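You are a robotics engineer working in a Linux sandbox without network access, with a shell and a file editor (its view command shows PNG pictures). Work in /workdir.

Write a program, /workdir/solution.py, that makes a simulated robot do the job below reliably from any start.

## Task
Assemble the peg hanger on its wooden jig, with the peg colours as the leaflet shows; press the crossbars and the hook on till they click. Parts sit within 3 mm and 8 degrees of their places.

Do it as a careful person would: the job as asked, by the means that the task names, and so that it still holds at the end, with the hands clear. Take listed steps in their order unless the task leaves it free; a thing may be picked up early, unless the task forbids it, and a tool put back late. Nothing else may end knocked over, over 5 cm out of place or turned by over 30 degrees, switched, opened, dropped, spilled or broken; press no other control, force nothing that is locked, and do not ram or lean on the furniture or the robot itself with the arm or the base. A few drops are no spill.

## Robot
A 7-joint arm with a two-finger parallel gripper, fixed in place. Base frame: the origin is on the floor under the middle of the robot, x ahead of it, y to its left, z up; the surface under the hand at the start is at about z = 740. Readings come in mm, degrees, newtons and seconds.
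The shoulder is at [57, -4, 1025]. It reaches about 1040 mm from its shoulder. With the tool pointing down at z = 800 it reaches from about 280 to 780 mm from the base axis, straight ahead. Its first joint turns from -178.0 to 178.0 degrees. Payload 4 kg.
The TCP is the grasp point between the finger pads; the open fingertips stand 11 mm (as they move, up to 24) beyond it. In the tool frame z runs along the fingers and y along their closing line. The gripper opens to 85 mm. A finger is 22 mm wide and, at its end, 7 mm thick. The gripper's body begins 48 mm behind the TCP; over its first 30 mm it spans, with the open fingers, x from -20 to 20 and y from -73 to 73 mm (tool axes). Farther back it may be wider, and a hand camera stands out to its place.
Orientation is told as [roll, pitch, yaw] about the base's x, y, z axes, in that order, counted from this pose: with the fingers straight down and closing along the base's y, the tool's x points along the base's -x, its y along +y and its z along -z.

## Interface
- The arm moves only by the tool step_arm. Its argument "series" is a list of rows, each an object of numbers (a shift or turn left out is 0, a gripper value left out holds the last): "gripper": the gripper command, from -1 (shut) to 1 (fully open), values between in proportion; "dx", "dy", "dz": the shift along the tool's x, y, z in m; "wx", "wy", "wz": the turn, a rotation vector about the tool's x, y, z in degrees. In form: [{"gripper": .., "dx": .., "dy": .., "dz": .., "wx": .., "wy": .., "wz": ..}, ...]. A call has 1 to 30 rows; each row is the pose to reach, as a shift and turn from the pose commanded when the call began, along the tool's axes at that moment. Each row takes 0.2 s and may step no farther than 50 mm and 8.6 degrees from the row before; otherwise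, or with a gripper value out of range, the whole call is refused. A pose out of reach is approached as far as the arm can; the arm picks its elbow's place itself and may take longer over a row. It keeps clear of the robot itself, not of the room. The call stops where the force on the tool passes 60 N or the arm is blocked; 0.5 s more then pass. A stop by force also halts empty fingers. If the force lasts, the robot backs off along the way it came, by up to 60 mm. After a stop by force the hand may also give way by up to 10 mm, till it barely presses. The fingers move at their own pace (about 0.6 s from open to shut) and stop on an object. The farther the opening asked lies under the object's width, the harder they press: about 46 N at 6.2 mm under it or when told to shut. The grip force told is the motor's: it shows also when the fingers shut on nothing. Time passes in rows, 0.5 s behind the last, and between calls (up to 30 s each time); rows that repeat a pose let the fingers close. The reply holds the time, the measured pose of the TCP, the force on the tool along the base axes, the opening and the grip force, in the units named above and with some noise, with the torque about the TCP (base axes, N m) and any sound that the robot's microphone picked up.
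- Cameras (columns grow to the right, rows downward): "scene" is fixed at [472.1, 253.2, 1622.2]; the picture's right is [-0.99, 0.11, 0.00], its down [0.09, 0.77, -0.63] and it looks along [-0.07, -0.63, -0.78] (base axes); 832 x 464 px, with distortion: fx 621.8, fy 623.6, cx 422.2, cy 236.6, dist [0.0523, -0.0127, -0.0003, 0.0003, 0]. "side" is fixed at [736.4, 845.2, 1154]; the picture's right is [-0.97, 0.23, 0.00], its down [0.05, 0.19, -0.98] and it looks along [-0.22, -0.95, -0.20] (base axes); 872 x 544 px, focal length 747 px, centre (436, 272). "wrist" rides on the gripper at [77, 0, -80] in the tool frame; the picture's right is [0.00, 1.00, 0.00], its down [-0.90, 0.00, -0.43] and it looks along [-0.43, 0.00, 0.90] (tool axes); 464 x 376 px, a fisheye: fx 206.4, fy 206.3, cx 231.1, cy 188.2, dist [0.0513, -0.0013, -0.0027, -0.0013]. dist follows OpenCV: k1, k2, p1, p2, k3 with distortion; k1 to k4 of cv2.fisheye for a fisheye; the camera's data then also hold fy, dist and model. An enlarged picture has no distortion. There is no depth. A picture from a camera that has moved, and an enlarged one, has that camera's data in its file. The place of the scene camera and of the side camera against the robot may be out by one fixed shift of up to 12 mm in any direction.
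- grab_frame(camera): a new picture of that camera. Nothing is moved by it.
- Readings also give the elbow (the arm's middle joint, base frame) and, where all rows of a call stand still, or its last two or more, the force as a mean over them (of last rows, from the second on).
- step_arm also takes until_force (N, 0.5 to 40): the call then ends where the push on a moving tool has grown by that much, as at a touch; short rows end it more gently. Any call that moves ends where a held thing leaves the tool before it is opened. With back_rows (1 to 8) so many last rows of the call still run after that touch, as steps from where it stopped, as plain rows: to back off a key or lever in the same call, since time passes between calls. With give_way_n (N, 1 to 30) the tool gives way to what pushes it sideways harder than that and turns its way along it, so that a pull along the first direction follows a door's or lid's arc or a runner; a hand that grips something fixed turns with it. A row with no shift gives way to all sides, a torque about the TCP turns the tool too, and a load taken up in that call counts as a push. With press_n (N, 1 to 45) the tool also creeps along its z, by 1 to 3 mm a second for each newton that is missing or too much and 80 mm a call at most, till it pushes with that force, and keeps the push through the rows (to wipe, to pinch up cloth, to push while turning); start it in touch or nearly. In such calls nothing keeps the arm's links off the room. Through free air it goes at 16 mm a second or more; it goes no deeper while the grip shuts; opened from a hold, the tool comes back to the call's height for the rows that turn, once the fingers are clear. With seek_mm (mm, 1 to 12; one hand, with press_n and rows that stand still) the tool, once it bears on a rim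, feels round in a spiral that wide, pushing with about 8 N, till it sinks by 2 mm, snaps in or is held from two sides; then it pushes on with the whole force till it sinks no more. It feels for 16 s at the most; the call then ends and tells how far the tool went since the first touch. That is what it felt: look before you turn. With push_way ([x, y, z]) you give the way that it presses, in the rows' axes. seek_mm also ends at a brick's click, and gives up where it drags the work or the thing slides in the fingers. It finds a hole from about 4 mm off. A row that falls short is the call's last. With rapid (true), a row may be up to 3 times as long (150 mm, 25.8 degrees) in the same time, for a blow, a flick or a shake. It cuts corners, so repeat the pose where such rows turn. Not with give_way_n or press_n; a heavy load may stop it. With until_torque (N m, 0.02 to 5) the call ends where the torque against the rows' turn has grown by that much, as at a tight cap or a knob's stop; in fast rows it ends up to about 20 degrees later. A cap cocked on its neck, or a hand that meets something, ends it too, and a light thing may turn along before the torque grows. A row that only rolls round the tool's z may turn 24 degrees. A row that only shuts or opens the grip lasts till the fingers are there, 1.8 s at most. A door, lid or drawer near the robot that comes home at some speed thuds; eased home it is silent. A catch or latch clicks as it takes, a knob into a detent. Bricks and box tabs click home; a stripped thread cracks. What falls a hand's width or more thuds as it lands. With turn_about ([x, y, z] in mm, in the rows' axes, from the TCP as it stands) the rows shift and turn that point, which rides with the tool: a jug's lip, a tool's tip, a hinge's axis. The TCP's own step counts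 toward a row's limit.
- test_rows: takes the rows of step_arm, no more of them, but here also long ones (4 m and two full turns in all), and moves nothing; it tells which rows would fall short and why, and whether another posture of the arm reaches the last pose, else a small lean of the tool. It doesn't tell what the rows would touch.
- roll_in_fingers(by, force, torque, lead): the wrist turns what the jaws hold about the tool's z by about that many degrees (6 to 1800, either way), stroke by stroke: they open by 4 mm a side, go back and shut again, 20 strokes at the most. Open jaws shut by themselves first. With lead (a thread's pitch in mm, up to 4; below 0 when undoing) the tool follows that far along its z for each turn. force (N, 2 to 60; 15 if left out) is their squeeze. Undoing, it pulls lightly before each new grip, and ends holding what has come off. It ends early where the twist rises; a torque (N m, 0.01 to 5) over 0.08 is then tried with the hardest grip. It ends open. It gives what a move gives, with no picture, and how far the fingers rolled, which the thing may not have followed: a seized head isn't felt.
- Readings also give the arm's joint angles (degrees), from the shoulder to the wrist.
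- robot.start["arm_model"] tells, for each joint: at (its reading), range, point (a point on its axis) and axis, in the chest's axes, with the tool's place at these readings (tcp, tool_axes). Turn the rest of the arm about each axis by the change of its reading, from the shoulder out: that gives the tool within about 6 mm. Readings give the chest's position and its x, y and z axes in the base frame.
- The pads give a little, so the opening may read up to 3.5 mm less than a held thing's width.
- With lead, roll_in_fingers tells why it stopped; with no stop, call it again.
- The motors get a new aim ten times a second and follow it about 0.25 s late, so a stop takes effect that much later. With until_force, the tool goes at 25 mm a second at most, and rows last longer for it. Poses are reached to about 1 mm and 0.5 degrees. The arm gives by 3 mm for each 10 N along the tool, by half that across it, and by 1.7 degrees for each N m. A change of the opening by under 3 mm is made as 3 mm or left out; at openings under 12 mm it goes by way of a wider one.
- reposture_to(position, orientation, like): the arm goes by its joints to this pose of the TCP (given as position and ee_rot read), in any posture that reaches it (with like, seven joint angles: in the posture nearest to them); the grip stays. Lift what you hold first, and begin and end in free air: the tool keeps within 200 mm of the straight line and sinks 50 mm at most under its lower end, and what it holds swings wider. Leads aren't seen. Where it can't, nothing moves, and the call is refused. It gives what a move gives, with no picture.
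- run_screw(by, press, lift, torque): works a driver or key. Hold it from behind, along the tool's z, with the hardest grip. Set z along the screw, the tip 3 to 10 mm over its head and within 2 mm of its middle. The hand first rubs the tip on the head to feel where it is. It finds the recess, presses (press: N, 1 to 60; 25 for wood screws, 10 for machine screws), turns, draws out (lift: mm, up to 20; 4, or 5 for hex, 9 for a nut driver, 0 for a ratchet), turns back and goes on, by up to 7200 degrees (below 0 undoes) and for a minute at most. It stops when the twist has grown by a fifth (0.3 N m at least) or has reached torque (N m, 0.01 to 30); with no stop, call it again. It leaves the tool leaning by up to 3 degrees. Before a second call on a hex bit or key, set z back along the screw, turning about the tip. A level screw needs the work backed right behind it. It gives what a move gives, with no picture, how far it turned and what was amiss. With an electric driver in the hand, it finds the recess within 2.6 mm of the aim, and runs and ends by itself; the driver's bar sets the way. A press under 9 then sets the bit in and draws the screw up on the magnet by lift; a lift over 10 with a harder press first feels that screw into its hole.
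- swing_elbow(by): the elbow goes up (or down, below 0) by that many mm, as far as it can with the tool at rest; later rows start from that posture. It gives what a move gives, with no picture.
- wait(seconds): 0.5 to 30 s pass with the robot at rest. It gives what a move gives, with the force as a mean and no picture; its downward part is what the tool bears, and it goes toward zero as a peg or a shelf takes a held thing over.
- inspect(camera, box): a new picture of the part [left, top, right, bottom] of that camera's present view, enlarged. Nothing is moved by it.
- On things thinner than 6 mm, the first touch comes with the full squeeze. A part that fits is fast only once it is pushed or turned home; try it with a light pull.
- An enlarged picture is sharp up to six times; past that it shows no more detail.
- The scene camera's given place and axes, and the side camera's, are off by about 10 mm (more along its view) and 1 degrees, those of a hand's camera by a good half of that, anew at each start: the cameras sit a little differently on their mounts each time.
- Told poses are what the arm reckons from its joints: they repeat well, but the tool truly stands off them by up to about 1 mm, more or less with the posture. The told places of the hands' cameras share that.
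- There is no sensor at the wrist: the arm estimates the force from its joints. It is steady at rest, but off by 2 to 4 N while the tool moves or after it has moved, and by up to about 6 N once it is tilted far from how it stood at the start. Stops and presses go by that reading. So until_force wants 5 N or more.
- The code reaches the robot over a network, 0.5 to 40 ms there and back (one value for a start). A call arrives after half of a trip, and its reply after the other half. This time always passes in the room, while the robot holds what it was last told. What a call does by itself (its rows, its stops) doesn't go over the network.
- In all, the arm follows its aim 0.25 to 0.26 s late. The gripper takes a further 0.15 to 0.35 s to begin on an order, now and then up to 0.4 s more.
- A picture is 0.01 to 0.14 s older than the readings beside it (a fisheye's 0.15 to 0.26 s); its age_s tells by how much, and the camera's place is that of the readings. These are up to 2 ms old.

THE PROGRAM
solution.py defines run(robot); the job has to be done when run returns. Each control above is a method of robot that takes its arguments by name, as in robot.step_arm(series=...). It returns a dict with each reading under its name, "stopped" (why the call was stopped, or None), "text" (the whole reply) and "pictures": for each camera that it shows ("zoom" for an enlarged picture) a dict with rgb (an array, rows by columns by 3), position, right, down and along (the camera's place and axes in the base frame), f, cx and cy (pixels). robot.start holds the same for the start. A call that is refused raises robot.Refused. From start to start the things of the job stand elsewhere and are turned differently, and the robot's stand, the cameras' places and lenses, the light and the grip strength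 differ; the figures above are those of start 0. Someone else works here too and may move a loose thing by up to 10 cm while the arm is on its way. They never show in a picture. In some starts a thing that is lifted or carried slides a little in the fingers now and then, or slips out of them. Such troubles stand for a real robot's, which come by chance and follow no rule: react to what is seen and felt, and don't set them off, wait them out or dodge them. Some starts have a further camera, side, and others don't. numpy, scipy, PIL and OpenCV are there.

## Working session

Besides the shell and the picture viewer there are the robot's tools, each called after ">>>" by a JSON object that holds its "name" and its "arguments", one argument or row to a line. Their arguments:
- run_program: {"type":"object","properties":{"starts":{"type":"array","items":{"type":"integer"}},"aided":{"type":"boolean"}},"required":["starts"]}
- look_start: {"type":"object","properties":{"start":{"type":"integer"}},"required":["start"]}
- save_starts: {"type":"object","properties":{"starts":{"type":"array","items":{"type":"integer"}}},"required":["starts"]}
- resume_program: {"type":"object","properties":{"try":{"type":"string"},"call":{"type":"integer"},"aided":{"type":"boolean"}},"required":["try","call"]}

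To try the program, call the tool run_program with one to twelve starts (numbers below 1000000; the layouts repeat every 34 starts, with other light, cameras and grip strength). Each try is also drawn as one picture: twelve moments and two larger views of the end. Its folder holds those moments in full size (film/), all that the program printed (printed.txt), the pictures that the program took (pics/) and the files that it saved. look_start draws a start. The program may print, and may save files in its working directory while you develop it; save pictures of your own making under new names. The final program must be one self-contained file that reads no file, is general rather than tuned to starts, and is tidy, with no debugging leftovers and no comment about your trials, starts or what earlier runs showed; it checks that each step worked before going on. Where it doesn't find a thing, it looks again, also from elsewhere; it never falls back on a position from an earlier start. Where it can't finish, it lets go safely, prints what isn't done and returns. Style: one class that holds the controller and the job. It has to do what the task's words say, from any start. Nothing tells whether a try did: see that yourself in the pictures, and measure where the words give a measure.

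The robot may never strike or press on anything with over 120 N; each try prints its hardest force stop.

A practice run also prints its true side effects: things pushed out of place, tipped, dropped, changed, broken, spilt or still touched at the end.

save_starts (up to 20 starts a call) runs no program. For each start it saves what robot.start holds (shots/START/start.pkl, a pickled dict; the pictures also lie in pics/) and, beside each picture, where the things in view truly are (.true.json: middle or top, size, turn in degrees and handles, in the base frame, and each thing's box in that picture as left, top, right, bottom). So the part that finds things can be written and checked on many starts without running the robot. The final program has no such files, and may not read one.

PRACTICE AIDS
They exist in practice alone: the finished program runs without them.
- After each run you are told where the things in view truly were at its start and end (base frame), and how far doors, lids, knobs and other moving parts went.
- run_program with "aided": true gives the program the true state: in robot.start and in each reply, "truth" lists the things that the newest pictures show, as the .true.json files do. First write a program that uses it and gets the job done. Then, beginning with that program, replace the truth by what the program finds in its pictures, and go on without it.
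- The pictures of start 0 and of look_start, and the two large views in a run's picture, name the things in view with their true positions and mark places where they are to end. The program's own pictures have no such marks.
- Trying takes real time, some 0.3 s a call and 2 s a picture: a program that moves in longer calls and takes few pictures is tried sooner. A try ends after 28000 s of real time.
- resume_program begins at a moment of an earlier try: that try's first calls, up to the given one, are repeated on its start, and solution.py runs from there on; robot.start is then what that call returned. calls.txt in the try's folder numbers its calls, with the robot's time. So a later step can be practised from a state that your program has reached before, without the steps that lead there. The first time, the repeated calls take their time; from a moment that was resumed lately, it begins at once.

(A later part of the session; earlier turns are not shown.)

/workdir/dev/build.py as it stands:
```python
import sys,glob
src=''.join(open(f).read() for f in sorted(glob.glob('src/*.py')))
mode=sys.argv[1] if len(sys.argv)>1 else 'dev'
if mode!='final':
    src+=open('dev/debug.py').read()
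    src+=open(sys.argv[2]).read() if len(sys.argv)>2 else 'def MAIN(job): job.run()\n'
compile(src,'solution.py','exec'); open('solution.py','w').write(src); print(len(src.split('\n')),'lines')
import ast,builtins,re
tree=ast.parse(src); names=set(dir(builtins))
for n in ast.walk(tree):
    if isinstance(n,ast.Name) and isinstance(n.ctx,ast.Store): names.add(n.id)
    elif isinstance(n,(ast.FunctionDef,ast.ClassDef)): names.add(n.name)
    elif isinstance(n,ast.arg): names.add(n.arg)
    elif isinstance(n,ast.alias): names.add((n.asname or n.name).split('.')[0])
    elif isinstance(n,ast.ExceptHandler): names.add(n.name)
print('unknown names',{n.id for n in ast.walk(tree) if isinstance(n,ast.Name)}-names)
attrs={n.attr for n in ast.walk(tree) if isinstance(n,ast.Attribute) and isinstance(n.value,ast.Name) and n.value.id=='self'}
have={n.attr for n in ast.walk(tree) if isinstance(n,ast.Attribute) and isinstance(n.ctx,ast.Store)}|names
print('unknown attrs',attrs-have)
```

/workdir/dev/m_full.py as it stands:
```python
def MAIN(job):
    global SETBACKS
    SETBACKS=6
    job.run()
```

```bash
cd /workdir && cat src/d_survey.py src/e_plan.py
```

```text
    # ------------------------------------------------------------------------------ surveying

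    def look_from(self, eye, heading, lean, points=None):
        """Takes the camera to a place and looks at the points, or else at all that lies below."""
        for less in range(0, 30, 5):
            tool = pose(turn=Z * heading) @ TOOL_DOWN @ pose(turn=Y * (lean - less))
            tool[:3, 3] = eye - apply(tool, MOUNT[:3, 3])
            if self.posture(tool).bend > 28 and self.posture(tool).twist < 100:
                break
        tool, walls = self.drawn_in(tool), self.fixtures.get("walls", NO_BOXES)
        while gap(moved(tool, self.body(85)), walls) < 20:
            tool = pose(10 * unit((Y * 100 - tool[:3, 3]) * (1, 1, 0))) @ tool
        self.travel(tool, None if self.held else 85)
        if points is None:
            points = (self.tool @ MOUNT)[:3, 3] * (1, 1, 0) + grid((-190, 190), (-190, 190), [0])
        return self.look(points)

    def move_frame(self, m):
        self.origin, self.tool, self.aim = self.origin @ m, inv(m) @ self.tool, inv(m) @ self.aim

    def spot_jig(self, view, area):
        """Moves the frame to the jig if the view shows it."""
        view.rgb = view.rgb * white_balance(view.rgb)
        self.screen([view], NO_BOXES)
        volume = self.evidence([view], "wood", area)
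        score, m = self.best_match(JIG, volume, area, self.turns_of(JIG))
        if score < 0.45:
            return False
        m[2, 3] = 0
        if (apply(inv(self.origin), self.shoulder) - m[:3, 3]) @ m[:3, 1] < 0:
            m = m @ pose(turn=Z * 180)
        self.move_frame(m)
        return True

    def measure_jig(self):
        """Looks at the jig from close by and calibrates the hand camera on it."""
        self.fixtures["leaflet"] = boxes([block(300, (-20, 0), (0, 320))], pose(Y * -70, X * 30))
        if self.awkward() or not self.reaches(self.tool):
            self.straighten(HOME)
        view = self.look_from((0, 60, 380), 90, 15, grid((-200, 200), (-140, 140), [0]))
        self.balance = self.balance * white_balance(view.rgb)
        if not self.spot_jig(view, space((-250, -200, 8), (250, 200, 8), (2.5, 2.5, 5))):
            return False
        self.fixtures["jig"] = JIG_BOXES
        views = [self.look_from(eye, heading, lean, JIG.points) for eye, heading, lean in (
            ((0, 10, 310), 90, 15), ((-15, 20, 240), 0, 25), ((-95, 20, 225), 0, -12),
            ((0, -30, 235), 90, 0), ((95, 20, 225), 180, -12), ((15, 20, 240), 180, 25))]
        m, support = self.fit(JIG, np.eye(4), views, (10, 10, 8, 0.01, 0.01, 3), NO_BOXES, 16,
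                              calibrate=True)
        self.move_frame(m)
        return support > 0.55

    def find_jig(self):
        """Finds the jig in the scene camera's picture, or else by looking round with the hand."""
        around = space((-300, -950, 8), (950, 950, 8), (5, 5, 5))
        for bearing in (None, -45, 0, 45, -90, 90):
            self.move_frame(inv(self.origin) @ pose(Z * TABLE_HEIGHT))
            self.fixtures, self.mount = {}, MOUNT
            if bearing is None:
                view = self.view_of(self.robot.start["pictures"]["scene"], on_hand=False)
            else:
                tool = pose(turn=Z * bearing) @ pose(LOOKOUT, Z * 180) @ TOOL_DOWN @ pose(turn=Y * 25)
                self.straighten(tool)
                view = self.look(apply(tool, grid((-300, 100), (-350, 350), [350])))
            if self.spot_jig(view, around) and self.measure_jig():
                return
        raise Trouble("the jig is not to be seen")

    def overview(self, shift=(0, 0, 0)):
        """Pictures that together show the whole table."""
        return [self.look_from(np.add(eye, shift), 90, 25) for eye in (
            (330, 60, 330), (380, -130, 330), (200, -70, 330), (130, 70, 330), (-40, -70, 330),
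            (-110, 70, 330), (-200, -120, 330), (-310, -140, 330), (-300, 60, 330))]

    def find_table(self, views):
        """Measures the table top; walls stand along its far side and its right end."""
        area = space((-520, -400, 0), (640, 260, 0), (4, 4, 4))
        top = self.evidence(views, "brown", area)[0] > 0.5
        columns, rows = (np.flatnonzero(top.mean(axis) > 0.16) for axis in (0, 1))
        if min(len(columns), len(rows)) < 60:
            raise Trouble("the table cannot be made out")
        self.table = apply(area.origin, [(4 * columns[k], 4 * rows[k], 0) for k in (0, -1)])[:, :2]
        x, y = self.table[0]
        self.fixtures["walls"] = boxes([block((x - 100, x), 1500, (0, 900)),
                                        block(1500, (y - 100, y), (0, 900))])

    def find_leaflet(self, views):
        area = space((-420, -260, 4), (420, -40, 4), (3, 3, 4))
        turns = [(pose(turn=Z * yaw) @ LEAFLET.rests[0], 0) for yaw in range(-20, 21)]
        score, m = self.best_match(LEAFLET, self.evidence(views, "white", area), area, turns)
        if score < 0.4:
            raise Trouble("the leaflet is not to be seen")
        m[2, 3] = 0
        self.leaflet = self.fit(LEAFLET, m, views, (10, 6, 0.01, 1, 0.01, 2), JIG_BOXES, 12)[0]
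        stand = self.leaflet @ pose(turn=X * -30)
        self.fixtures["leaflet"] = np.vstack([
            boxes([block(212, (-30, 1), (0, 308))], self.leaflet),
            boxes([block(212, (-190, -30), (0, 40)), block(212, (-190, -90), (0, 150))], stand)])

    def read_leaflet(self):
        """The peg colours of the leaflet's view from above, by crossbar and by hole."""
        places = list(itertools.product(BAR_PLACES, PEG_PLACES))
        marks = apply(self.leaflet, [PANEL_MIDDLE + PANEL_SCALE * np.array([x, 0, -y])
                                     for x, y in places])
        for shift in ((0, 0, 0), (60, 20, 20), (-60, 20, 20)):
            view = self.look_from(marks.mean(0) + (0, 90, 200) + shift, 90, 35, marks)
            maps = [cv2.blur(self.coloured(view, colour), (5, 5)) for colour in PEGS]
            to_camera, readings = inv(self.camera_of(view)), []
            for offset in grid(range(-12, 13), [0], range(-8, 9)):
                spots = self.pixels(view, apply(to_camera, marks + self.leaflet[:3, :3] @ offset))
                columns, rows = np.clip(spots, 0, np.array(maps[0].shape[::-1]) - 1).astype(int).T
                readings.append(np.array([image[rows, columns] for image in maps]))
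            reading = max(readings, key=lambda shares: shares.max(0).sum())
            if reading.max(0).min() > 0.3 and (np.bincount(reading.argmax(0)) == 4).all():
                return dict(zip(places, (list(PEGS.values())[k] for k in reading.argmax(0))))
        raise Trouble("the leaflet cannot be read")

    def find_rack(self, views):
        area = space((*self.table[0], 70), (*self.table[1], 70))
        self.screen(views, self.fixtures["leaflet"])
        volume = self.evidence(views, "pegs", area)
        turns = [(pose(turn=Z * yaw), 0) for yaw in range(-90, 90, 2)]
        score, m = self.best_match(RACK, volume, area, turns)
        if score < 0.5:
            raise Trouble("the rack is not to be seen")
        self.rack = self.fit(RACK, m, views, RESTING, JIG_BOXES)[0]
        self.fixtures["rack"] = moved(self.rack, RACK_BOXES)

    def missing(self, kind):
        parts = [part for thing in self.things for part in (thing, *thing.kind.riders)]
        return PARTS[kind.name][1] - sum(part.kind.name == kind.name for part in parts)

    def forget(self, thing):
        self.things = [other for other in self.things if other is not thing]

    def floor_under(self, point):
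        plates = [(JIG_BOXES[6], 8), (self.fixtures["rack"][0], 6)]
        return max([0] + [height for box, height in plates
                          if (abs(box[2:4] @ (point - box[0])) < box[1, :2]).all()])

    def identify(self, kind, guess, views):
        """Measures a thing from a rough pose; gives it with the support that the views lend it."""
        screens = self.obstacles()
        m, support = max((self.fit(kind, guess @ variant, views, LOOSE, screens)
                          for variant in kind.variants), key=lambda result: result[1])
        flat = rested(kind, m, self.floor_under(apply(m, kind.middle)))
        if norm(apply(flat, kind.on) - apply(m, kind.on), axis=1).max() < 5:
            flat, flat_support = self.fit(kind, flat, views, RESTING, screens, 3)
            if flat_support > 0.7 * support:
                return Thing(kind, flat, RESTING), support
        return Thing(kind, m, LOOSE), support

    def close_ups(self, point):
        """Enlarged pictures of a place from three sides."""
        eyes = point * (1, 1, 0) + [(-90, -30, 310), (90, -30, 310), (0, 130, 290)]
        eyes[:, 1] = np.clip(eyes[:, 1], -130, 220)
        return [self.look_from(eye, 90, 25, point + CORNERS * 60) for eye in eyes]

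    def search(self, kind, views):
        """Adds the missing things of a kind; where the views leave doubt, it looks closer."""
        area = space((*self.table[0], 3), (*self.table[1] + (170, 50), 111))
        doubted, ruled_out = [], NO_BOXES
        for _ in range(self.missing(kind) + 8):
            if not self.missing(kind):
                return
            decoys = [moved(thing.pose, thing.kind.boxes) for thing in self.things
                      if thing is not self.held
                      and (thing.kind.colour == kind.colour or thing.kind.riders)]
            self.screen(views, self.obstacles(), np.vstack([self.fixtures["leaflet"][:1], *decoys]))
            volume = self.evidence(views, kind.colour, area)
            volume *= plan_view(ruled_out, area) == 0
            for leans in ((0,), LEANS):
                score, m = self.best_match(kind, volume, area, self.turns_of(kind, leans))
                if score > 0.75:
                    break
            if score < 0.3:
                return
            thing, support = self.identify(kind, m, views)
            own, point = boxes(kind.solids, thing.pose), middle_of(thing)
            found = (support > 0.4 and abs(gap(own, np.vstack([self.obstacles(), TABLE]))) < 9
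                     and all(norm(point - middle_of(other)) > 9 for other in self.things))
            unsure = thing.spread is LOOSE if found else score > 0.6
            if unsure and len(doubted) < 4 and all(norm(point - p) > 50 for p in doubted):
                doubted.append(point)
                views = views + self.close_ups(point)
            elif found:
                self.things.append(thing)
            else:
                ruled_out = np.vstack([ruled_out, grown(own, 5)])

    def find_parts(self, views):
        """Finds all parts that are neither seated nor in the hand."""
        self.things = [thing for thing in self.things if thing.seated or thing is self.held]
        for socket in SOCKETS:
            m = self.rack @ pose(socket)
            support, peg = max(((self.fit(peg, m, views, STANDING, self.obstacles(), 2)[1], peg)
                                for peg in PEGS.values()), key=lambda result: result[0])
            if support > 0.4 and self.missing(peg):
                self.things.append(Thing(peg, m, RESTING))
        for kind, _ in PARTS.values():
            self.search(kind, views)

    def survey(self):
        """Looks over the whole table, from other places too if something is not found."""
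        for shift in ((0, 0, 0), (45, 35, -30), (-50, -30, -15)):
            views = self.overview(shift)
            self.screen(views, NO_BOXES)
            try:
                if self.rack is None:
                    self.find_table(views)
                self.find_leaflet(views)
                if self.rack is None:
                    self.find_rack(views)
            except Trouble as trouble:
                print(trouble)
                continue
            self.find_parts(views)
            if not any(self.missing(kind) for kind, _ in PARTS.values()):
                return
        if self.rack is None:
            raise Trouble("the workplace cannot be made out")

    # ------------------------------------------------------------------------------ planning

    def strain(self, tool, opening, obstacles, own):
        """What speaks against bringing the hand to a pose; infinite where it cannot be done."""
        way = [tool, backed(tool, HOVER), raised(tool, 45)]
        if slant(tool[:3, 2], -Z) > 61 or not all(self.reaches(m) for m in way):
            return np.inf
        fingers = finger_boxes(opening)
        hand = np.vstack([fingers, grown(HAND_BOXES, 4)])
        if corners(moved(tool, hand))[..., 2].min() < 0.2 or gap(moved(tool, fingers), own, 1) < 0.5:
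            return np.inf
        rooms = []
        for m in way + [backed(tool, d) for d in (4, 15, 35)] + [raised(tool, 20)]:
            rooms.append(gap(moved(m, hand), obstacles, 5))
            if rooms[-1] < 0.2:
                return np.inf
        arm = self.posture(tool)
        return (5 * (5 - min(rooms[1:])) + 0.3 * max(0, arm.span - 695)
                + 0.2 * max(0, abs(arm.roll) - 125) + 0.5 * max(0, 40 - arm.bend))

    def grips(self, thing, m, twists):
        """The grips that can be had on the thing at m, the best first."""
        kind, obstacles, grips = thing.kind, self.obstacles(thing), []
        own = moved(m, kind.boxes)
        roof = obstacles[corners(obstacles)[..., 2].min(1) > corners(own)[..., 2].max()]
        misses = [tool for place, tool in self.failed_grips if distance(place, m) < 6]
        if any(gap(moved(pose(Z * height), own), roof) < 1 for height in range(8, 100, 8)) \
                or (len(misses) > 1 and kind.small and apply(m, kind.middle)[2] < 20):
            return []
        for site, side, tilt, (skew, lean) in itertools.product(kind.sites, (1, -1), TILTS, twists):
            slope = abs(m[2, :3] @ site.across)
            if slope > (0.35 if twists is SQUARE else 0.72) or abs(tilt) > site.most_tilt \
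                    or (abs(lean) > 4 and site.width not in range(12, 17)):
                continue
            grip = SimpleNamespace(site=site, side=side, tilt=tilt, skew=skew, lean=lean)
            grip.opening = min(85, site.opening + 0.4 * abs(skew) - 3 * (twists is TWISTED))
            tool = gripping(m, grip)
            grip.cost = (site.cost + 0.5 * abs(tilt) + abs(skew) + 2 * abs(lean) + 50 * slope
                         + self.strain(tool, grip.opening, obstacles, own))
            if grip.cost < np.inf:
                grip.cost += 20 * sum(distance(tool, miss) + norm(turn_of(inv(tool) @ miss)) < 20
                                      for miss in misses)
                grip.hold = held_by(tool, m, site)
                grips.append(grip)
        return sorted(grips, key=lambda grip: grip.cost)

    def plans(self, thing, grips, targets):
        """For each target that can be had, the best of the grips to take the thing there."""
        obstacles = self.obstacles(thing)
        plans = []
        for target, handicap in targets:
            best = SimpleNamespace(cost=np.inf)
            for grip in grips:
                if grip.cost + handicap >= best.cost:
                    break
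                cost = grip.cost + handicap + self.strain(
                    target @ inv(grip.hold), grip.site.width + RELEASE, obstacles, NO_BOXES)
                if cost < best.cost:
                    best = SimpleNamespace(**{**vars(grip), "cost": cost, "target": target})
            plans += [best] * bool(best.cost < np.inf)
        return sorted(plans, key=lambda plan: plan.cost)

    def stopovers(self, thing, rest):
        """Poses in free places of the table, each with a handicap for the lack of room."""
        kind = thing.kind
        obstacles = np.vstack([self.obstacles(thing), grown(HANGER, 10)])
        low, high = self.table[0] + 40, self.table[1] - 40
        spots = []
        for x, y in itertools.product(*(np.arange(b, a, -20) for a, b in zip(low, high))):
            room = gap(boxes([block(1, 1, (0, 150))], pose((x, y, 0))), obstacles, 110)
            span = self.posture(pose((x, y, 60)) @ TOOL_DOWN).span
            risk = (110 - room) + max(0, span - 580) + 2 * max(0, y - high[1] + 60)
            spots.append((0.2 * risk, x, y))
        chosen, targets = [], []
        for handicap, x, y in sorted(spots):
            if len(targets) > 36 or any(np.hypot(x - a, y - b) < 70 for a, b in chosen):
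                continue
            for yaw in range(0, 360, 30):
                m = rested(kind, pose((x, y, 0), Z * yaw) @ rest @ pose(-kind.middle), 0)
                points = apply(m, kind.points)[:, :2]
                if (points > low - 30).all() and (points < high + 30).all() \
                        and gap(moved(m, kind.boxes), obstacles) > 14:
                    targets.append((m, handicap))
                    chosen.append((x, y))
        return targets

    def direct(self, thing, m, seats):
        """The ways to take the thing from m straight to a seat, with the hand nearly upright."""
        return [plan for plan in self.plans(thing, self.grips(thing, m, SQUARE), seats)
                if slant(plan.target[:3, 2], m[:3, 2]) < 30]

    def detour(self, thing, grips, seats, rests):
        """A move to a free place of the table from which the thing can go on to a seat, if given."""
        for number, rest in enumerate(rests):
            for plan in self.plans(thing, grips, self.stopovers(thing, rest))[:8]:
                if not seats or self.direct(thing, plan.target, seats) or self.detour(
                        thing, self.grips(thing, plan.target, SQUARE), seats, rests[:min(number, 1)]):
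                    return plan
        return None

    def strokes(self, thing):
        """Level strokes that would shove the thing toward open table, the best first.

        Each is the first and the last place of the tip, and where the thing is likely to end.
        """
        own, obstacles = moved(thing.pose, thing.kind.boxes), self.obstacles(thing)
        middle, floor = middle_of(thing), self.floor_under(middle_of(thing))
        area = space((*middle[:2] - 250, floor + 3), (*middle[:2] + 250, floor + 3), (2, 2, 2))
        heights = corners(obstacles)[..., 2]
        walls = obstacles[(heights.max(1) > floor + 2) & (heights.min(1) < floor + 16)]
        walls = walls[[gap(moved(pose(Z * -3), own), box[None]) > -2 for box in walls]]
        table = boxes([block(*np.transpose(self.table + [[20], [-20]]), 1)])
        room = distance_transform_edt(plan_view(table, area) > plan_view(obstacles, area))
        way_out = distance_transform_edt(room < 14)

        points = np.argwhere(plan_view(own, area))[::3] @ (1j, 1)
        hits = self.random.choice(points, STROKES)
        ways = np.exp(1j * np.radians(15 * self.random.integers(24, size=STROKES)))
        starts = hits - ways * self.random.uniform(5, 14, STROKES)
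        ends = hits + ways * self.random.uniform(1, 6, STROKES) ** 2
        shifts, turns = shoved(points, plan_view(walls, area), starts, ends, 3 if self.held else 5)
        places = points.mean() + shifts
        merits = (looked_up(way_out, points.mean()) - looked_up(way_out, places)
                  + 0.2 * abs(shifts) + 0.03 * np.minimum(abs(turns), 60))
        return [apply(area.origin, [(2 * z.real, 2 * z.imag, 0) for z in (starts[k], ends[k], places[k])])
                for k in np.argsort(-merits) if merits[k] > 1.5]

    def best_stroke(self, thing):
        """The tool's poses for the best stroke that the held peg or the shut fingers can make."""
        tip = self.grip[:3, 3] if self.held else Z * tip_reach(0)
        body = grown(self.body(self.opening if self.held else 0), 1.5)
        fixed, everything = self.obstacles(thing), self.obstacles()

        def free(poses, obstacles):
            return all(gap(moved(m, body), obstacles, 1) > 0 and self.reaches(m) for m in poses)

        turns = [pose(turn=Z * yaw) @ TOOL_DOWN @ pose(turn=lean * axis) @ pose(-tip)
                 for lean in (0, 12, -12, 24, -24, 36, -36, 46, -46)
                 for axis in (X, Y)[:1 + (0 < abs(lean) < 30)] for yaw in (90, 0, 180)]
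        turns = [m for m in turns if corners(moved(m, body))[..., 2].min() > -8]
        for first, last, place in self.strokes(thing):
            for turn in turns:
                start, end = pose(first) @ turn, pose(last) @ turn
                if free([end], fixed) and free([start], everything) \
                        and free(self.line(start, end, 5), fixed) \
                        and free(self.line(start, backed(start, REACH_IN), 10), everything):
                    return start, end, place
        return None
```

```bash
cd /workdir && cat src/f_handle.py src/z_end.py
```

```text
    # ------------------------------------------------------------------------------ handling

    def measure(self, thing, spread, reach=5.0, view=None, guess=None):
        """The thing's pose as seen from where the hand is now."""
        guess = thing.pose if guess is None else guess
        view = view or self.look(apply(guess, thing.kind.points))
        screens = np.vstack([self.obstacles(thing), moved(self.tool, self.body(self.opening))])
        m, support = self.fit(thing.kind, guess, [view], spread, screens, reach)
        if support < 0.4:
            raise Trouble(f"the {thing.kind.name} is not where it should be")
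        return m

    def check_hold(self):
        name = self.held.kind.name
        if self.opening < 1.8:
            self.held = None
            raise Trouble(f"the {name} is not in the fingers")
        if not -5.5 < self.opening - self.held_width < 3:
            raise Trouble(f"the {name} is askew in the fingers")

    def measure_grip(self, spread=IN_FINGERS, also=np.zeros((0, 3))):
        """Looks how the held thing sits in the fingers now; the view also takes in other points."""
        self.check_hold()
        kind, expected = self.held.kind, self.tool @ self.grip
        view = self.look(np.vstack([apply(expected, kind.points), also]), 12)
        view.opening -= 2
        axes = frame(self.tool[:3, 3], self.tool[:3, 1], -Z)
        m, support = self.fit(kind, expected, [view], spread, NO_BOXES, 4, axes)
        if support < 0.6:
            pads = apply(self.tool, Z * 20)
            slides = [pose(shift) @ spun(pads, axes[:3, 1] * turn) @ expected
                      for shift in (0 * Z, -8 * Z, 10 * axes[:3, 0], -10 * axes[:3, 0])
                      for turn in (0, -8, 8, -18, 18, -32, 32)]
            fits = [self.fit(kind, slid, [view], SLID, NO_BOXES, 6, axes) for slid in slides]
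            best = max(fits, key=lambda result: result[1] - 0.015 * norm(
                apply(result[0] @ inv(expected), pads) - pads))
            if best[1] > support + 0.2:
                m, support = best
        if support < 0.35:
            raise Trouble(f"the {kind.name} cannot be made out in the fingers")
        self.grip = inv(self.tool) @ m
        return view

    def pick(self, thing, plan):
        """Grips and lifts a thing; where the fingers come near its floor, they feel for it."""
        kind, site = thing.kind, plan.site
        self.travel(backed(gripping(thing.pose, plan), HOVER), plan.opening)
        thing.pose = self.measure(thing, thing.spread)
        tool = gripping(thing.pose, plan)
        self.failed_grips.append((thing.pose, tool))
        floors = np.vstack([self.obstacles(thing), TABLE])
        doubt = 1.2 if thing.spread is RESTING else 6
        touches = gap(moved(backed(tool, -doubt), finger_boxes(site.width + 1)), floors, 1) < 0
        self.settle(backed(tool, HOVER - 10), 1.2)
        met = self.feel((backed(tool, 10), 5), (backed(tool, -(doubt + 3) * touches), 2))
        short = (inv(self.tool) @ tool)[2, 3]
        if short > 2.5:
            raise Trouble(f"the fingers met something near the {kind.name}")
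        if met or touches:
            lift = short + 0.5 + tip_reach(site.width) - tip_reach(plan.opening)
            self.settle(backed(tool, lift * met), 1.0)
        self.set_fingers(0)
        if not max(site.width - 5.5, 3) < self.opening < site.width + 3:
            self.set_fingers(max(plan.opening, self.opening + RELEASE))
            raise Trouble(f"the fingers have missed the {kind.name}")
        self.held, self.held_width = thing, self.opening
        self.grip = held_by(self.tool, thing.pose, site)
        self.move(self.line(self.aim, raised(self.aim, 40), 10))
        self.check_hold()
        self.failed_grips.pop()

    def let_go(self):
        """Opens the fingers a little and backs away from the held thing."""
        self.held.pose, self.held = self.tool @ self.grip, None
        self.set_fingers(max(self.opening, self.held_width) + RELEASE)
        near, far = backed(self.tool, 12), backed(self.tool, HOVER)
        self.move(self.line(self.aim, near, 6) + self.line(near, far, 20))

    def set_down(self, target):
        """Takes the held thing to a place, lowers it till it rests on the table and lets go."""
        thing = self.held
        overhang = -corners(moved(target, thing.kind.boxes))[..., 2].min()
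        self.travel(raised(target, 40 + overhang) @ inv(self.grip))
        self.check_hold()
        self.feel((raised(target, 5) @ inv(self.grip), 4), (raised(target, -4) @ inv(self.grip), 1.5))
        self.step(self.line(self.aim, raised(self.tool, -0.3), 20) * 2)
        self.let_go()
        thing.pose, thing.spread = rested(thing.kind, thing.pose, 0), RESTING

    def press(self, most):
        """Pushes down harder and harder till a click is heard or that force is reached."""
        for _ in range(14):
            if self.clicked or self.push - self.idle_push > most:
                break
            if self.step([raised(self.aim, -1.5)] + [raised(self.aim, -3)] * 2):
                break
        self.step(self.line(self.aim, raised(self.tool, -1.5), 8))

    def press_home(self, kind, seat):
        """Pushes a thing down into its seat with the fingertips, hard if it has to click."""
        place = seat @ pose(Z * kind.shoulder)
        tools = [backed(frame(place[:3, 3], side * place[:3, 1], -Z), tip_reach(kind.straddle))
                 for side in (1, -1)]
        tool = min(tools, key=lambda m: abs(self.posture(m).roll))
        self.travel(backed(tool, HOVER), kind.straddle)
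        self.settle(backed(tool, HOVER - 5), 1.2)
        self.feel((backed(tool, 15 + kind.drop), 5), (backed(tool, -3 if kind.clicks else 1), 2))
        self.press(48 if kind.clicks else 0)
        self.move(self.line(self.aim, backed(tool, HOVER), 20))

    def gauge(self, seat):
        """Touches the crossbar with the held peg, over a post, to learn how low its tip hangs.

        Gives a view of the tip and of the crossbar's end.
        """
        side = np.sign(seat[1, 3])
        spot = raised(pose(Y * (side * POST - seat[1, 3])) @ seat, PEG_SHANK)
        self.travel(raised(spot, 16) @ inv(self.grip))
        self.measure_grip()
        self.settle(raised(spot, 9) @ inv(self.grip))
        if not self.feel((raised(spot, -12) @ inv(self.grip), 1.5)):
            raise Trouble("the peg does not touch the crossbar")
        peg = self.tool @ self.grip
        ray = peg[:3, 3] - (self.tool @ self.mount)[:3, 3]
        self.grip = inv(self.tool) @ pose(ray * (spot[2, 3] - peg[2, 3]) / ray[2]) @ peg
        self.move(self.line(self.aim, raised(spot, 5) @ inv(self.grip), 8))
        return self.measure_grip(GAUGED, [spot[:3, 3] + Y * side * (BAR_REACH - POST)])

    def aim_at(self, step, seat):
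        """Measures the held thing and what it is to go on; gives how far that has shifted."""
        base, view = step.on.thing, None
        if step.kind.drop:
            view = self.gauge(seat)
        else:
            self.travel(raised(seat, step.kind.entry + 16) @ inv(self.grip))
            self.measure_grip()
        return self.measure(base, IN_JIG, 3, view) @ inv(base.pose)

    def lies_level(self, bar, m):
        view = self.look(apply(m, bar.kind.points))
        screens = np.vstack([self.obstacles(bar), moved(self.tool, self.body(self.opening))])
        m, support = self.fit(bar.kind, m, [view], (0.4, 0.4, 1, 3, 0.1, 0.3), screens, 3)
        return support > 0.4 and slant(m[:3, 2]) < 1.6

    def seek(self):
        """Feels round on a rim for the opening; tells whether the held thing has sunk in."""
        rim = self.tool[2, 3]
        self.step([self.aim] * 2, press_n=9, seek_mm=3)
        return self.tool[2, 3] < rim - 2

    def insert(self, step, seat):
        """Brings the held thing into its seat, aiming anew each time that it meets a rim.

        A push on the rim of an outer hole would tip the hanger over long before it is felt,
        so there the crossbar is looked at as soon as the peg's tip is in.
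        """
        kind, base = step.kind, step.on.thing

        def tool(height):
            return raised(target, height) @ inv(self.grip)

        def enters():
            if abs(seat[1, 3]) > POST:
                return all(not self.feel((tool(kind.entry - depth), 1.2))
                           and self.lies_level(base, shift @ base.pose) for depth in (1.4, 3.6))
            return not self.feel((tool(kind.entry - 4), 1.2)) or (kind.clicks and self.seek())

        for miss in ((0, 0), (0, 0), (1, 0), (-1, 0), (0, 1), (0, -1)):
            shift = self.aim_at(step, seat)
            target = pose((*miss, 0)) @ shift @ seat
            self.settle(tool(kind.entry + 4), 1.0)
            self.clicked = False
            if enters():
                target[:2, 3] = (self.tool @ self.grip)[:2, 3] if kind.clicks else target[:2, 3]
                height = min(kind.drop + 5, (self.tool @ self.grip)[2, 3] - target[2, 3])
                self.feel((tool(height), 3), (tool(kind.drop or -2.5), 1.5))
                if self.clicked or (self.tool @ self.grip)[2, 3] - target[2, 3] < kind.drop + 4.5:
                    return target
            self.move(self.line(self.aim, tool(kind.entry + 16), 3))
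        raise Trouble(f"the {kind.name} does not go into its seat")

    def shove(self, thing, start, end, place):
        """Makes a stroke against a thing, comes back the same way and finds the thing again."""
        self.travel(backed(start, REACH_IN), None if self.held else 0)
        self.settle(backed(start, REACH_IN - 10), 1.2)
        if not self.feel((start, 4)):
            self.feel((end, 3))
            self.move(self.line(self.aim, start, 8))
        self.move(self.line(self.aim, backed(start, REACH_IN), 10))
        self.forget(thing)
        self.search(thing.kind, self.close_ups(place))
        if self.missing(thing.kind):
            raise Trouble(f"the {thing.kind.name} is out of sight")
        return self.things[-1]

    def take_rake(self):
        """Takes a standing peg by its head, to reach with it where the fingers cannot."""
        options = [(grip, thing) for thing in self.things
                   if thing.kind.drop and not thing.seated and slant(thing.pose[:3, 2]) < 3
                   for grip in self.grips(thing, thing.pose, SQUARE)
                   if grip.tilt == 0 and grip.site.depth == 6.5]
        if options:
            grip, thing = min(options, key=lambda option: option[0].cost)
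            self.pick(thing, grip)

    def can_grip(self, thing):
        return any(self.grips(thing, thing.pose, twists) for twists in (SQUARE, TWISTED))

    def shove_free(self, thing):
        """Shoves a thing till it can be gripped; gives it as it is found then."""
        for _ in range(8):
            if self.can_grip(thing):
                break
            if self.held:
                self.measure_grip()
            stroke = self.best_stroke(thing)
            if stroke:
                thing = self.shove(thing, *stroke)
            elif self.held:
                break
            else:
                self.take_rake()
        if self.held:
            self.put_away()
        return thing

    def put_away(self):
        """Lays the held thing down in a free place, without relying on how it is held."""
        thing, obstacles = self.held, self.obstacles()

        def cost(option):
            tool = option[0] @ inv(self.grip)
            return (min(self.strain(tool, self.opening + RELEASE, obstacles, NO_BOXES), 200)
                    + 4 * slant(tool[:3, 2], -Z) + 1000 * (not self.reaches(tool)) + option[1])

        options = [option for rest in thing.kind.rests for option in self.stopovers(thing, rest)]
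        if not options:
            raise Trouble(f"there is no room for the {thing.kind.name}")
        self.held_width = self.opening
        self.set_down(min(options, key=cost)[0])

    # ------------------------------------------------------------------------------ the job

    def steps(self, colours):
        """The leaflet's steps: the kind of part, its seat and the step that it builds on."""
        jig = SimpleNamespace(thing=Thing(JIG, np.eye(4), RESTING))
        spine = Step(SPINE, pose(Z * CRADLE_FLOOR), jig)
        level = CRADLE_FLOOR + SPINE_HEIGHT
        bars = {x: Step(CROSSBAR, pose((x, 0, level), Z * 90), spine) for x in BAR_PLACES}
        pegs = [Step(kind, pose((x, y, level + BAR_HEIGHT - PEG_SHANK)), bars[x])
                for (x, y), kind in sorted(colours.items(), key=lambda item: (
                    list(PEGS).index(item[1].colour), item[0][1]))]
        return [spine, *bars.values(), *pegs, Step(HOOK, pose(Z * (level + BAR_HEIGHT)), spine)]

    @staticmethod
    def seats(step):
        return [(raised(step.seat, step.kind.drop) @ turn, 0) for turn in step.kind.likes]

    def move_aside(self, thing, seats):
        """Puts a thing in a free place, if possible one from which it can go on to its seat."""
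        thing = self.shove_free(thing)
        for twists, goals in itertools.product((SQUARE, TWISTED), (seats, None)):
            plan = self.detour(thing, self.grips(thing, thing.pose, twists), goals, thing.kind.rests)
            if plan:
                self.pick(thing, plan)
                return self.set_down(plan.target)
        raise Trouble(f"there is no way to take the {thing.kind.name}")

    def fetch(self, step):
        """Picks up a part, by way of the table if it lies the wrong way; gives its seat."""
        kind, seats = step.kind, self.seats(step)
        for _ in range(4):
            loose = [thing for thing in self.things if thing.kind is kind and not thing.seated]
            if not loose:
                raise Trouble(f"no {kind.name} is to be found")
            ways = [(plan, thing) for thing in loose
                    for plan in self.direct(thing, thing.pose, seats)]
            if ways:
                plan, thing = min(ways, key=lambda way: way[0].cost + 2 * room_to_hanger(way[1]))
                self.pick(thing, plan)
                return raised(plan.target, -kind.drop)
            self.move_aside(loose[0], seats)
        raise Trouble(f"the {kind.name} cannot be turned the right way")

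    def height_over(self, thing, place):
        return self.measure(thing, SEATED, guess=place)[2, 3] - place[2, 3]

    def do(self, step):
        """Carries out a step and makes sure, by its click or by a look, that its part is home."""
        kind, seat = step.kind, self.fetch(step)
        thing, place, seen_home = self.held, self.insert(step, seat), False
        try:
            if not kind.drop:
                self.press(28 if kind.clicks and norm(self.grip[:2, 3]) < 30 else 0)
            self.let_go()
            if not self.clicked:
                seen_home = self.height_over(thing, place) < 3 and not kind.clicks
                if not seen_home and (kind.clicks or kind.drop):
                    self.press_home(kind, place)
                    seen_home = not kind.clicks and self.height_over(thing, place) < 4.5
        finally:
            if self.clicked or seen_home:
                thing.pose, thing.seated, step.thing = seat, True, thing
        if not step.thing:
            raise Trouble(f"the {kind.name} is not home")

    def join(self, spine):
        """Lets the seated parts count as one thing, the hanger."""
        riders = [thing for thing in self.things if thing.seated and thing is not spine]
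        self.hanger = Thing(hanger_shape(spine, riders), spine.pose, RESTING)
        self.things = [thing for thing in self.things if not thing.seated] + [self.hanger]

    def put_back(self, step):
        """Finds the hanger and sets it into the jig, the same way round as before."""
        kind, last = self.hanger.kind, self.hanger.pose
        self.forget(self.hanger)
        self.search(kind, self.overview())
        if self.missing(kind):
            self.things.append(self.hanger)
            raise Trouble("the hanger is not to be seen")
        self.hanger = self.things[-1]
        self.hanger.pose = self.hanger.pose @ pose(turn=Z * 180 * (self.hanger.pose[:3, 0] @ last[:3, 0] < 0))
        self.do(Step(kind, step.seat, step.on))
        self.forget(self.hanger)
        self.things, self.hanger = self.things + [step.thing, *kind.riders], None

    def review(self, steps):
        """Looks at the hanger from several sides, sets it right and strikes out parts astray."""
        def in_place(thing, least_support, most_error):
            m, support = self.fit(thing.kind, thing.pose, views, LOOSE, self.obstacles(thing), 3)
            errors = (apply(m, thing.kind.on) - apply(thing.pose, thing.kind.on)) * (1, 1, 0.6)
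            return support > least_support and norm(errors, axis=1).mean() < most_error

        spine, joined = steps[0].thing, steps[1].thing
        if not spine:
            return
        for _ in range(3):
            if self.hanger:
                self.put_back(steps[0])
            views = [self.look_from(eye, heading, lean, corners(HANGER)[0]) for eye, heading, lean in (
                ((-70, 30, 345), 0, 15), ((0, 20, 345), 90, 20), ((70, 30, 345), 180, 15))]
            if not joined or in_place(spine, 0.3, 2.5):
                break
            self.join(spine)
        else:
            raise Trouble("the hanger is out of the jig")
        for step in steps:
            if step.thing and (step.kind.drop or not joined) and not in_place(step.thing, 0.2, 5):
                print(f"a {step.kind.name} is out of its seat")
                step.thing.seated, step.thing = False, None

    def free_hand(self):
        """Gets the hand out of touch, and empty."""
        self.move(self.line(self.aim, self.drawn_in(raised(self.tool, 60)), 10))
        if self.held and self.opening > 1.8:
            self.put_away()
        self.held = None

    def clear_jig(self, steps, step):
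        """Moves a step's parts away from the jig; the hanger is lifted off one that it covers."""
        for thing in list(self.things):
            if thing.kind is step.kind and not thing.seated and room_to_hanger(thing) < 25:
                deep = step.tries % 2 == (self.floor_under(middle_of(thing)) > 7)
                if steps[1].thing and deep and not (self.hanger or self.can_grip(thing)):
                    self.join(steps[0].thing)
                    self.move_aside(self.hanger, [(steps[0].seat, 0)])
                self.move_aside(thing, self.seats(step))
        if self.hanger:
            self.review(steps)
            self.survey()

    def work(self, steps):
        """Does what is still to do; a peg that gives trouble is left till last."""
        hook = steps[-1]
        if not steps[0].thing and hook.tries < 3:
            hook.tries += 1
            self.clear_jig(steps, hook)
        for step in sorted(steps, key=lambda step: bool(step.kind.drop) and step.tries >= TRIES - 3):
            if step.thing or (step.kind.drop and step.tries >= TRIES):
                continue
            if step.tries >= TRIES:
                return
            step.tries += 1
            if step.kind.small:
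                self.clear_jig(steps, step)
            self.do(step)

    def assemble(self):
        self.find_jig()
        self.survey()
        steps = self.steps(self.read_leaflet())
        for setbacks in range(SETBACKS):
            try:
                if setbacks:
                    self.free_hand()
                    self.review(steps)
                    self.survey()
                self.work(steps)
                self.review(steps)
            except (Trouble, self.robot.Refused) as trouble:
                print(trouble)
                continue
            left = [step for step in steps if not step.thing]
            if not left or (left[0].tries >= TRIES and not left[0].kind.drop) \
                    or all(step.tries >= TRIES for step in left):
                break
        return [step.kind.name for step in steps if not step.thing]

    def run(self):
        try:
            left = self.assemble()
        except (Trouble, self.robot.Refused) as trouble:
            left = [f"the whole hanger ({trouble})"]
        if not left:
            print("The hanger is assembled.")
            return
        print("Not done:", ", ".join(left))
        try:
            self.free_hand()
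        except (Trouble, self.robot.Refused) as trouble:
            print(trouble)
            self.set_fingers(self.opening + RELEASE)


def run(robot):
    Assembler(robot).run()
```

```bash
cd /workdir && cat dev/debug.py dev/ev.sh dev/ed.py
```

```text
# ================================================================ development only
import sys, pickle, time, os, traceback
np.set_printoptions(suppress=True, linewidth=200, precision=2, formatter={'float_kind': lambda v: f'{v:.1f}'.replace('.0', '').replace('-0 ', '0 '), 'int_kind': str})
class Rec:
    def __init__(s, r):
        s.r, s.start, s.Refused, s.f, s.n, s.np = r, r.start, r.Refused, open('rec.pkl', 'wb'), 0, 0
        if 'wrist' not in r.start.get('pictures', {}): s.start = dict(r.start, pictures=r.grab_frame(camera='wrist')['pictures'])
        s.save('start', {}, s.start)
    def save(s, name, kw, o):
        o = dict(o)
        if 'pictures' in o: o['pictures'] = {k: dict(p, rgb=cv2.imencode('.png', p['rgb'])[1]) for k, p in o['pictures'].items()}
        pickle.dump((name, kw, o), s.f); s.f.flush()
    def __getattr__(s, name):
        def call(**kw):
            o = getattr(s.r, name)(**kw); s.n += 1; s.save(name, kw, o); return o
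        return call
def fmt(m): return f'{np.round(m[:3,3],1)}{np.round(turn_of(m),1)}'
def tfmt(m): return f'{np.round(m[:3,3],1)} psi {angle(Y,m[:3,1],Z):.0f} lean {slant(m[:3,2],-Z):.0f}'
NAMED = {'RESTING': RESTING, 'LOOSE': LOOSE, **{k.name: k for k in [JIG, RACK, LEAFLET] + [p[0] for p in PARTS.values()]}}
class Pk(pickle.Pickler):
    def persistent_id(s, o): return next((n for n, v in NAMED.items() if v is o), None)
class Unpk(pickle.Unpickler):
    def persistent_load(s, n): return NAMED[n]
def restore(job, blob):
    import base64, io, zlib
    vars(job).update(Unpk(io.BytesIO(zlib.decompress(base64.b64decode(blob)))).load()); job.note(job.robot.start)
def carry_on(job, survey=False):
    """runs the rest of the job from a restored state"""
    job.find_jig = lambda: None; job.read_leaflet = lambda: None; job.steps = lambda c: job.all_steps
    def first():
        del job.survey
        if survey: job.review(job.all_steps); job.survey()
    job.survey = first; job.run()
class Dev(Assembler):
    nfit = 0; save_fits = True
    def log(s, *a): print(f'#{s.robot.n}', *a, file=LOG, flush=True)
    def step(s, poses, opening=None, **o):
        r = super().step(poses, opening, **o); t = s.text
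        extra = [l for l in t.split('\n') if l.split(':')[0] not in ('clock','position','ee_rot','wrist_force','wrist_torque','opening','finger_force','joint angles','elbow','chest position','chest axes','mean force',"joints allow a turn about the tool's z of")]
        s.log(f' step{len(poses)}', ('' if opening is None else f'g{opening:.0f}') + ('uf' if o else ''), tfmt(s.tool), 'err', np.round(s.tool[:3,3]-poses[-1][:3,3],1), round(norm(turn_of(inv(s.tool)@poses[-1])),1), 'F', np.round(s.last['wrist_force']).astype(int), 'op', s.opening, (r or '')[:45], extra or '')
        return r
    def pick(s, thing, plan):
        s.log('PICK', thing.kind.name, fmt(thing.pose), 'site', plan.site.at.round(), 'w', plan.site.width, 'side', plan.side, 'tilt', plan.tilt, plan.skew, plan.lean, 'cost', round(plan.cost), '->', fmt(getattr(plan, 'target', np.eye(4)))); super().pick(thing, plan)
    def insert(s, step, seat):
        s.log('INSERT', step.kind.name); t = super().insert(step, seat); s.log('  in at', fmt(inv(t) @ s.tool @ s.grip)); return t
    def snap(s, tag):
        state = {k: v for k, v in vars(s).items() if k not in ('robot', 'last', 'text') and not callable(v)}
        with open(f'snap{s.robot.n}.pkl', 'wb') as f: Pk(f).dump(state)
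    def steps(s, colours): s.all_steps = super().steps(colours); return s.all_steps
    def do(s, step):
        step.tries -= 1; s.snap('do'); step.tries += 1; super().do(step)
    def press_home(s, *a): s.log('PRESS_HOME'); super().press_home(*a)
    def straighten(s, *a): s.log('STRAIGHTEN', np.round(s.joints)); super().straighten(*a)
    def put_back(s, *a): s.log('PUT_BACK'); super().put_back(*a)
    def join(s, *a): s.log('JOIN'); super().join(*a)
    def shove(s, thing, a, b, p):
        s.log('SHOVE', thing.kind.name, 'rake' if s.held else 'fingers', middle_of(thing).round(), thing.pose[:3,2].round(1), tfmt(a), (b-a)[:3,3].round(), '->', p.round()); t = super().shove(thing, a, b, p); s.log('  SHOVED to', middle_of(t).round(), t.pose[:3,2].round(1)); return t
    def move_aside(s, *a): s.snap('aside'); super().move_aside(*a)
    def review(s, *a): s.log('REVIEW'); s.snap('review'); super().review(*a)
    def set_down(s, *a): s.log('SET_DOWN'); super().set_down(*a)
    def survey(s, *a):
        s.log('SURVEY'); super().survey(*a)
        if not os.path.exists('world.pkl'): pickle.dump((s.table, s.leaflet, s.rack, s.fixtures, [(t.kind.name, t.pose) for t in s.things], s.origin, s.mount, s.shoulder), open('world.pkl', 'wb'))
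        for t in s.things:
            if not t.seated and ('peg' not in t.kind.name or abs(t.pose[2,2]) < 0.99): s.log('  found', t.kind.name, fmt(t.pose))
    def note(s, reply):
        s.text = reply['text']; s.last = reply; return super().note(reply)
    def fit(s, kind, guess, views, spread, screens, reach=5.0, axes=np.eye(4), calibrate=False):
        m, sup = super().fit(kind, guess, views, spread, screens, reach, axes, calibrate)
        s.nfit += 1
        if spread is SLID: return m, sup
        if len(views) == 1:
            v = views[0]
            with open('fits.pkl', 'ab') as f: pickle.dump((s.nfit, kind.name, guess, dict(vars(v), maps={}, rgb=cv2.imencode('.png', (v.rgb / s.balance).round().astype(np.uint8))[1]), s.balance, spread, screens, reach, axes, s.mount), f)
        s.log(f' fit{s.nfit} {kind.name} v{len(views)} sup {sup:.2f}', fmt(inv(axes) @ m), 'd', np.round(apply(inv(axes) @ m, kind.middle) - apply(inv(axes) @ guess, kind.middle), 1), np.round(turn_of(inv(axes) @ m @ inv(guess) @ axes), 1))
        if s.save_fits and len(views) <= 2:
            v = views[-1]; im = v.rgb[:, :, ::-1].clip(0, 255).astype(np.uint8).copy(); p, sp, n = s.outline(kind, m, v, screens)
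            if len(sp):
                o, g = s.edges(v, kind.colour, sp, n, 3)
                for (x, y), gg in zip(sp, g & (abs(o) < 1.5)): cv2.circle(im, (int(round(x)), int(round(y))), 0 if gg else 1, (0, 255, 0) if gg else (255, 0, 255), -1)
            cv2.imwrite(f'{OUT}fit{s.nfit}.jpg', im)
        return m, sup
OUT = ''
_print = print
def print(*a, **k):
    _print(*a, **k)
    if not k: _print('PRINT', *a, file=LOG, flush=True)
def run(robot):
    global LOG
    LOG = open('log.txt', 'w'); job = Dev(Rec(robot)); t = time.process_time()
    try: MAIN(job)
    except Exception: print(' < '.join(f'{f.name}:{f.lineno}' for f in traceback.extract_tb(sys.exc_info()[2])[:1:-1]), repr(sys.exc_info()[1]))
    print('calls', job.robot.n, 'cpu', round(time.process_time() - t), 'clock', job.last['clock'])
#!/bin/bash
# events of a run
grep -E "PRINT|SHOVE|JOIN|PUT_BACK|found|PICK|STRAIGHTEN" runs/$1*/log.txt | sed 's/ site / /; s/ side / s/; s/ tilt / t/; s/ cost / c/' | grep -vE "PICK (red|yellow|blue) peg \[[^]]* 6\]\[-?0 -?0 " | cut -c1-${2:-150}
def sub(path, old, new):
    path=path if '/' in path else __import__('glob').glob(f'src/{path}_*.py')[0]
    s=open(path).read(); assert s.count(old)==1,(path,old,s.count(old)); open(path,'w').write(s.replace(old,new))
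def between(path, a, b, new):
    path=path if '/' in path else __import__('glob').glob(f'src/{path}_*.py')[0]
    s=open(path).read(); i=s.index(a); j=s.index(b,i) if b else len(s); open(path,'w').write(s[:i]+new+s[j:])
```

```bash
cd /workdir && python dev/build.py dev dev/m_full.py && du -sh runs && df -h /workdir | tail -1
```

```text
1800 lines
unknown names set()
unknown attrs set()
3.8G	runs
/dev/vda        252G  5.5G   76G   7% /
```

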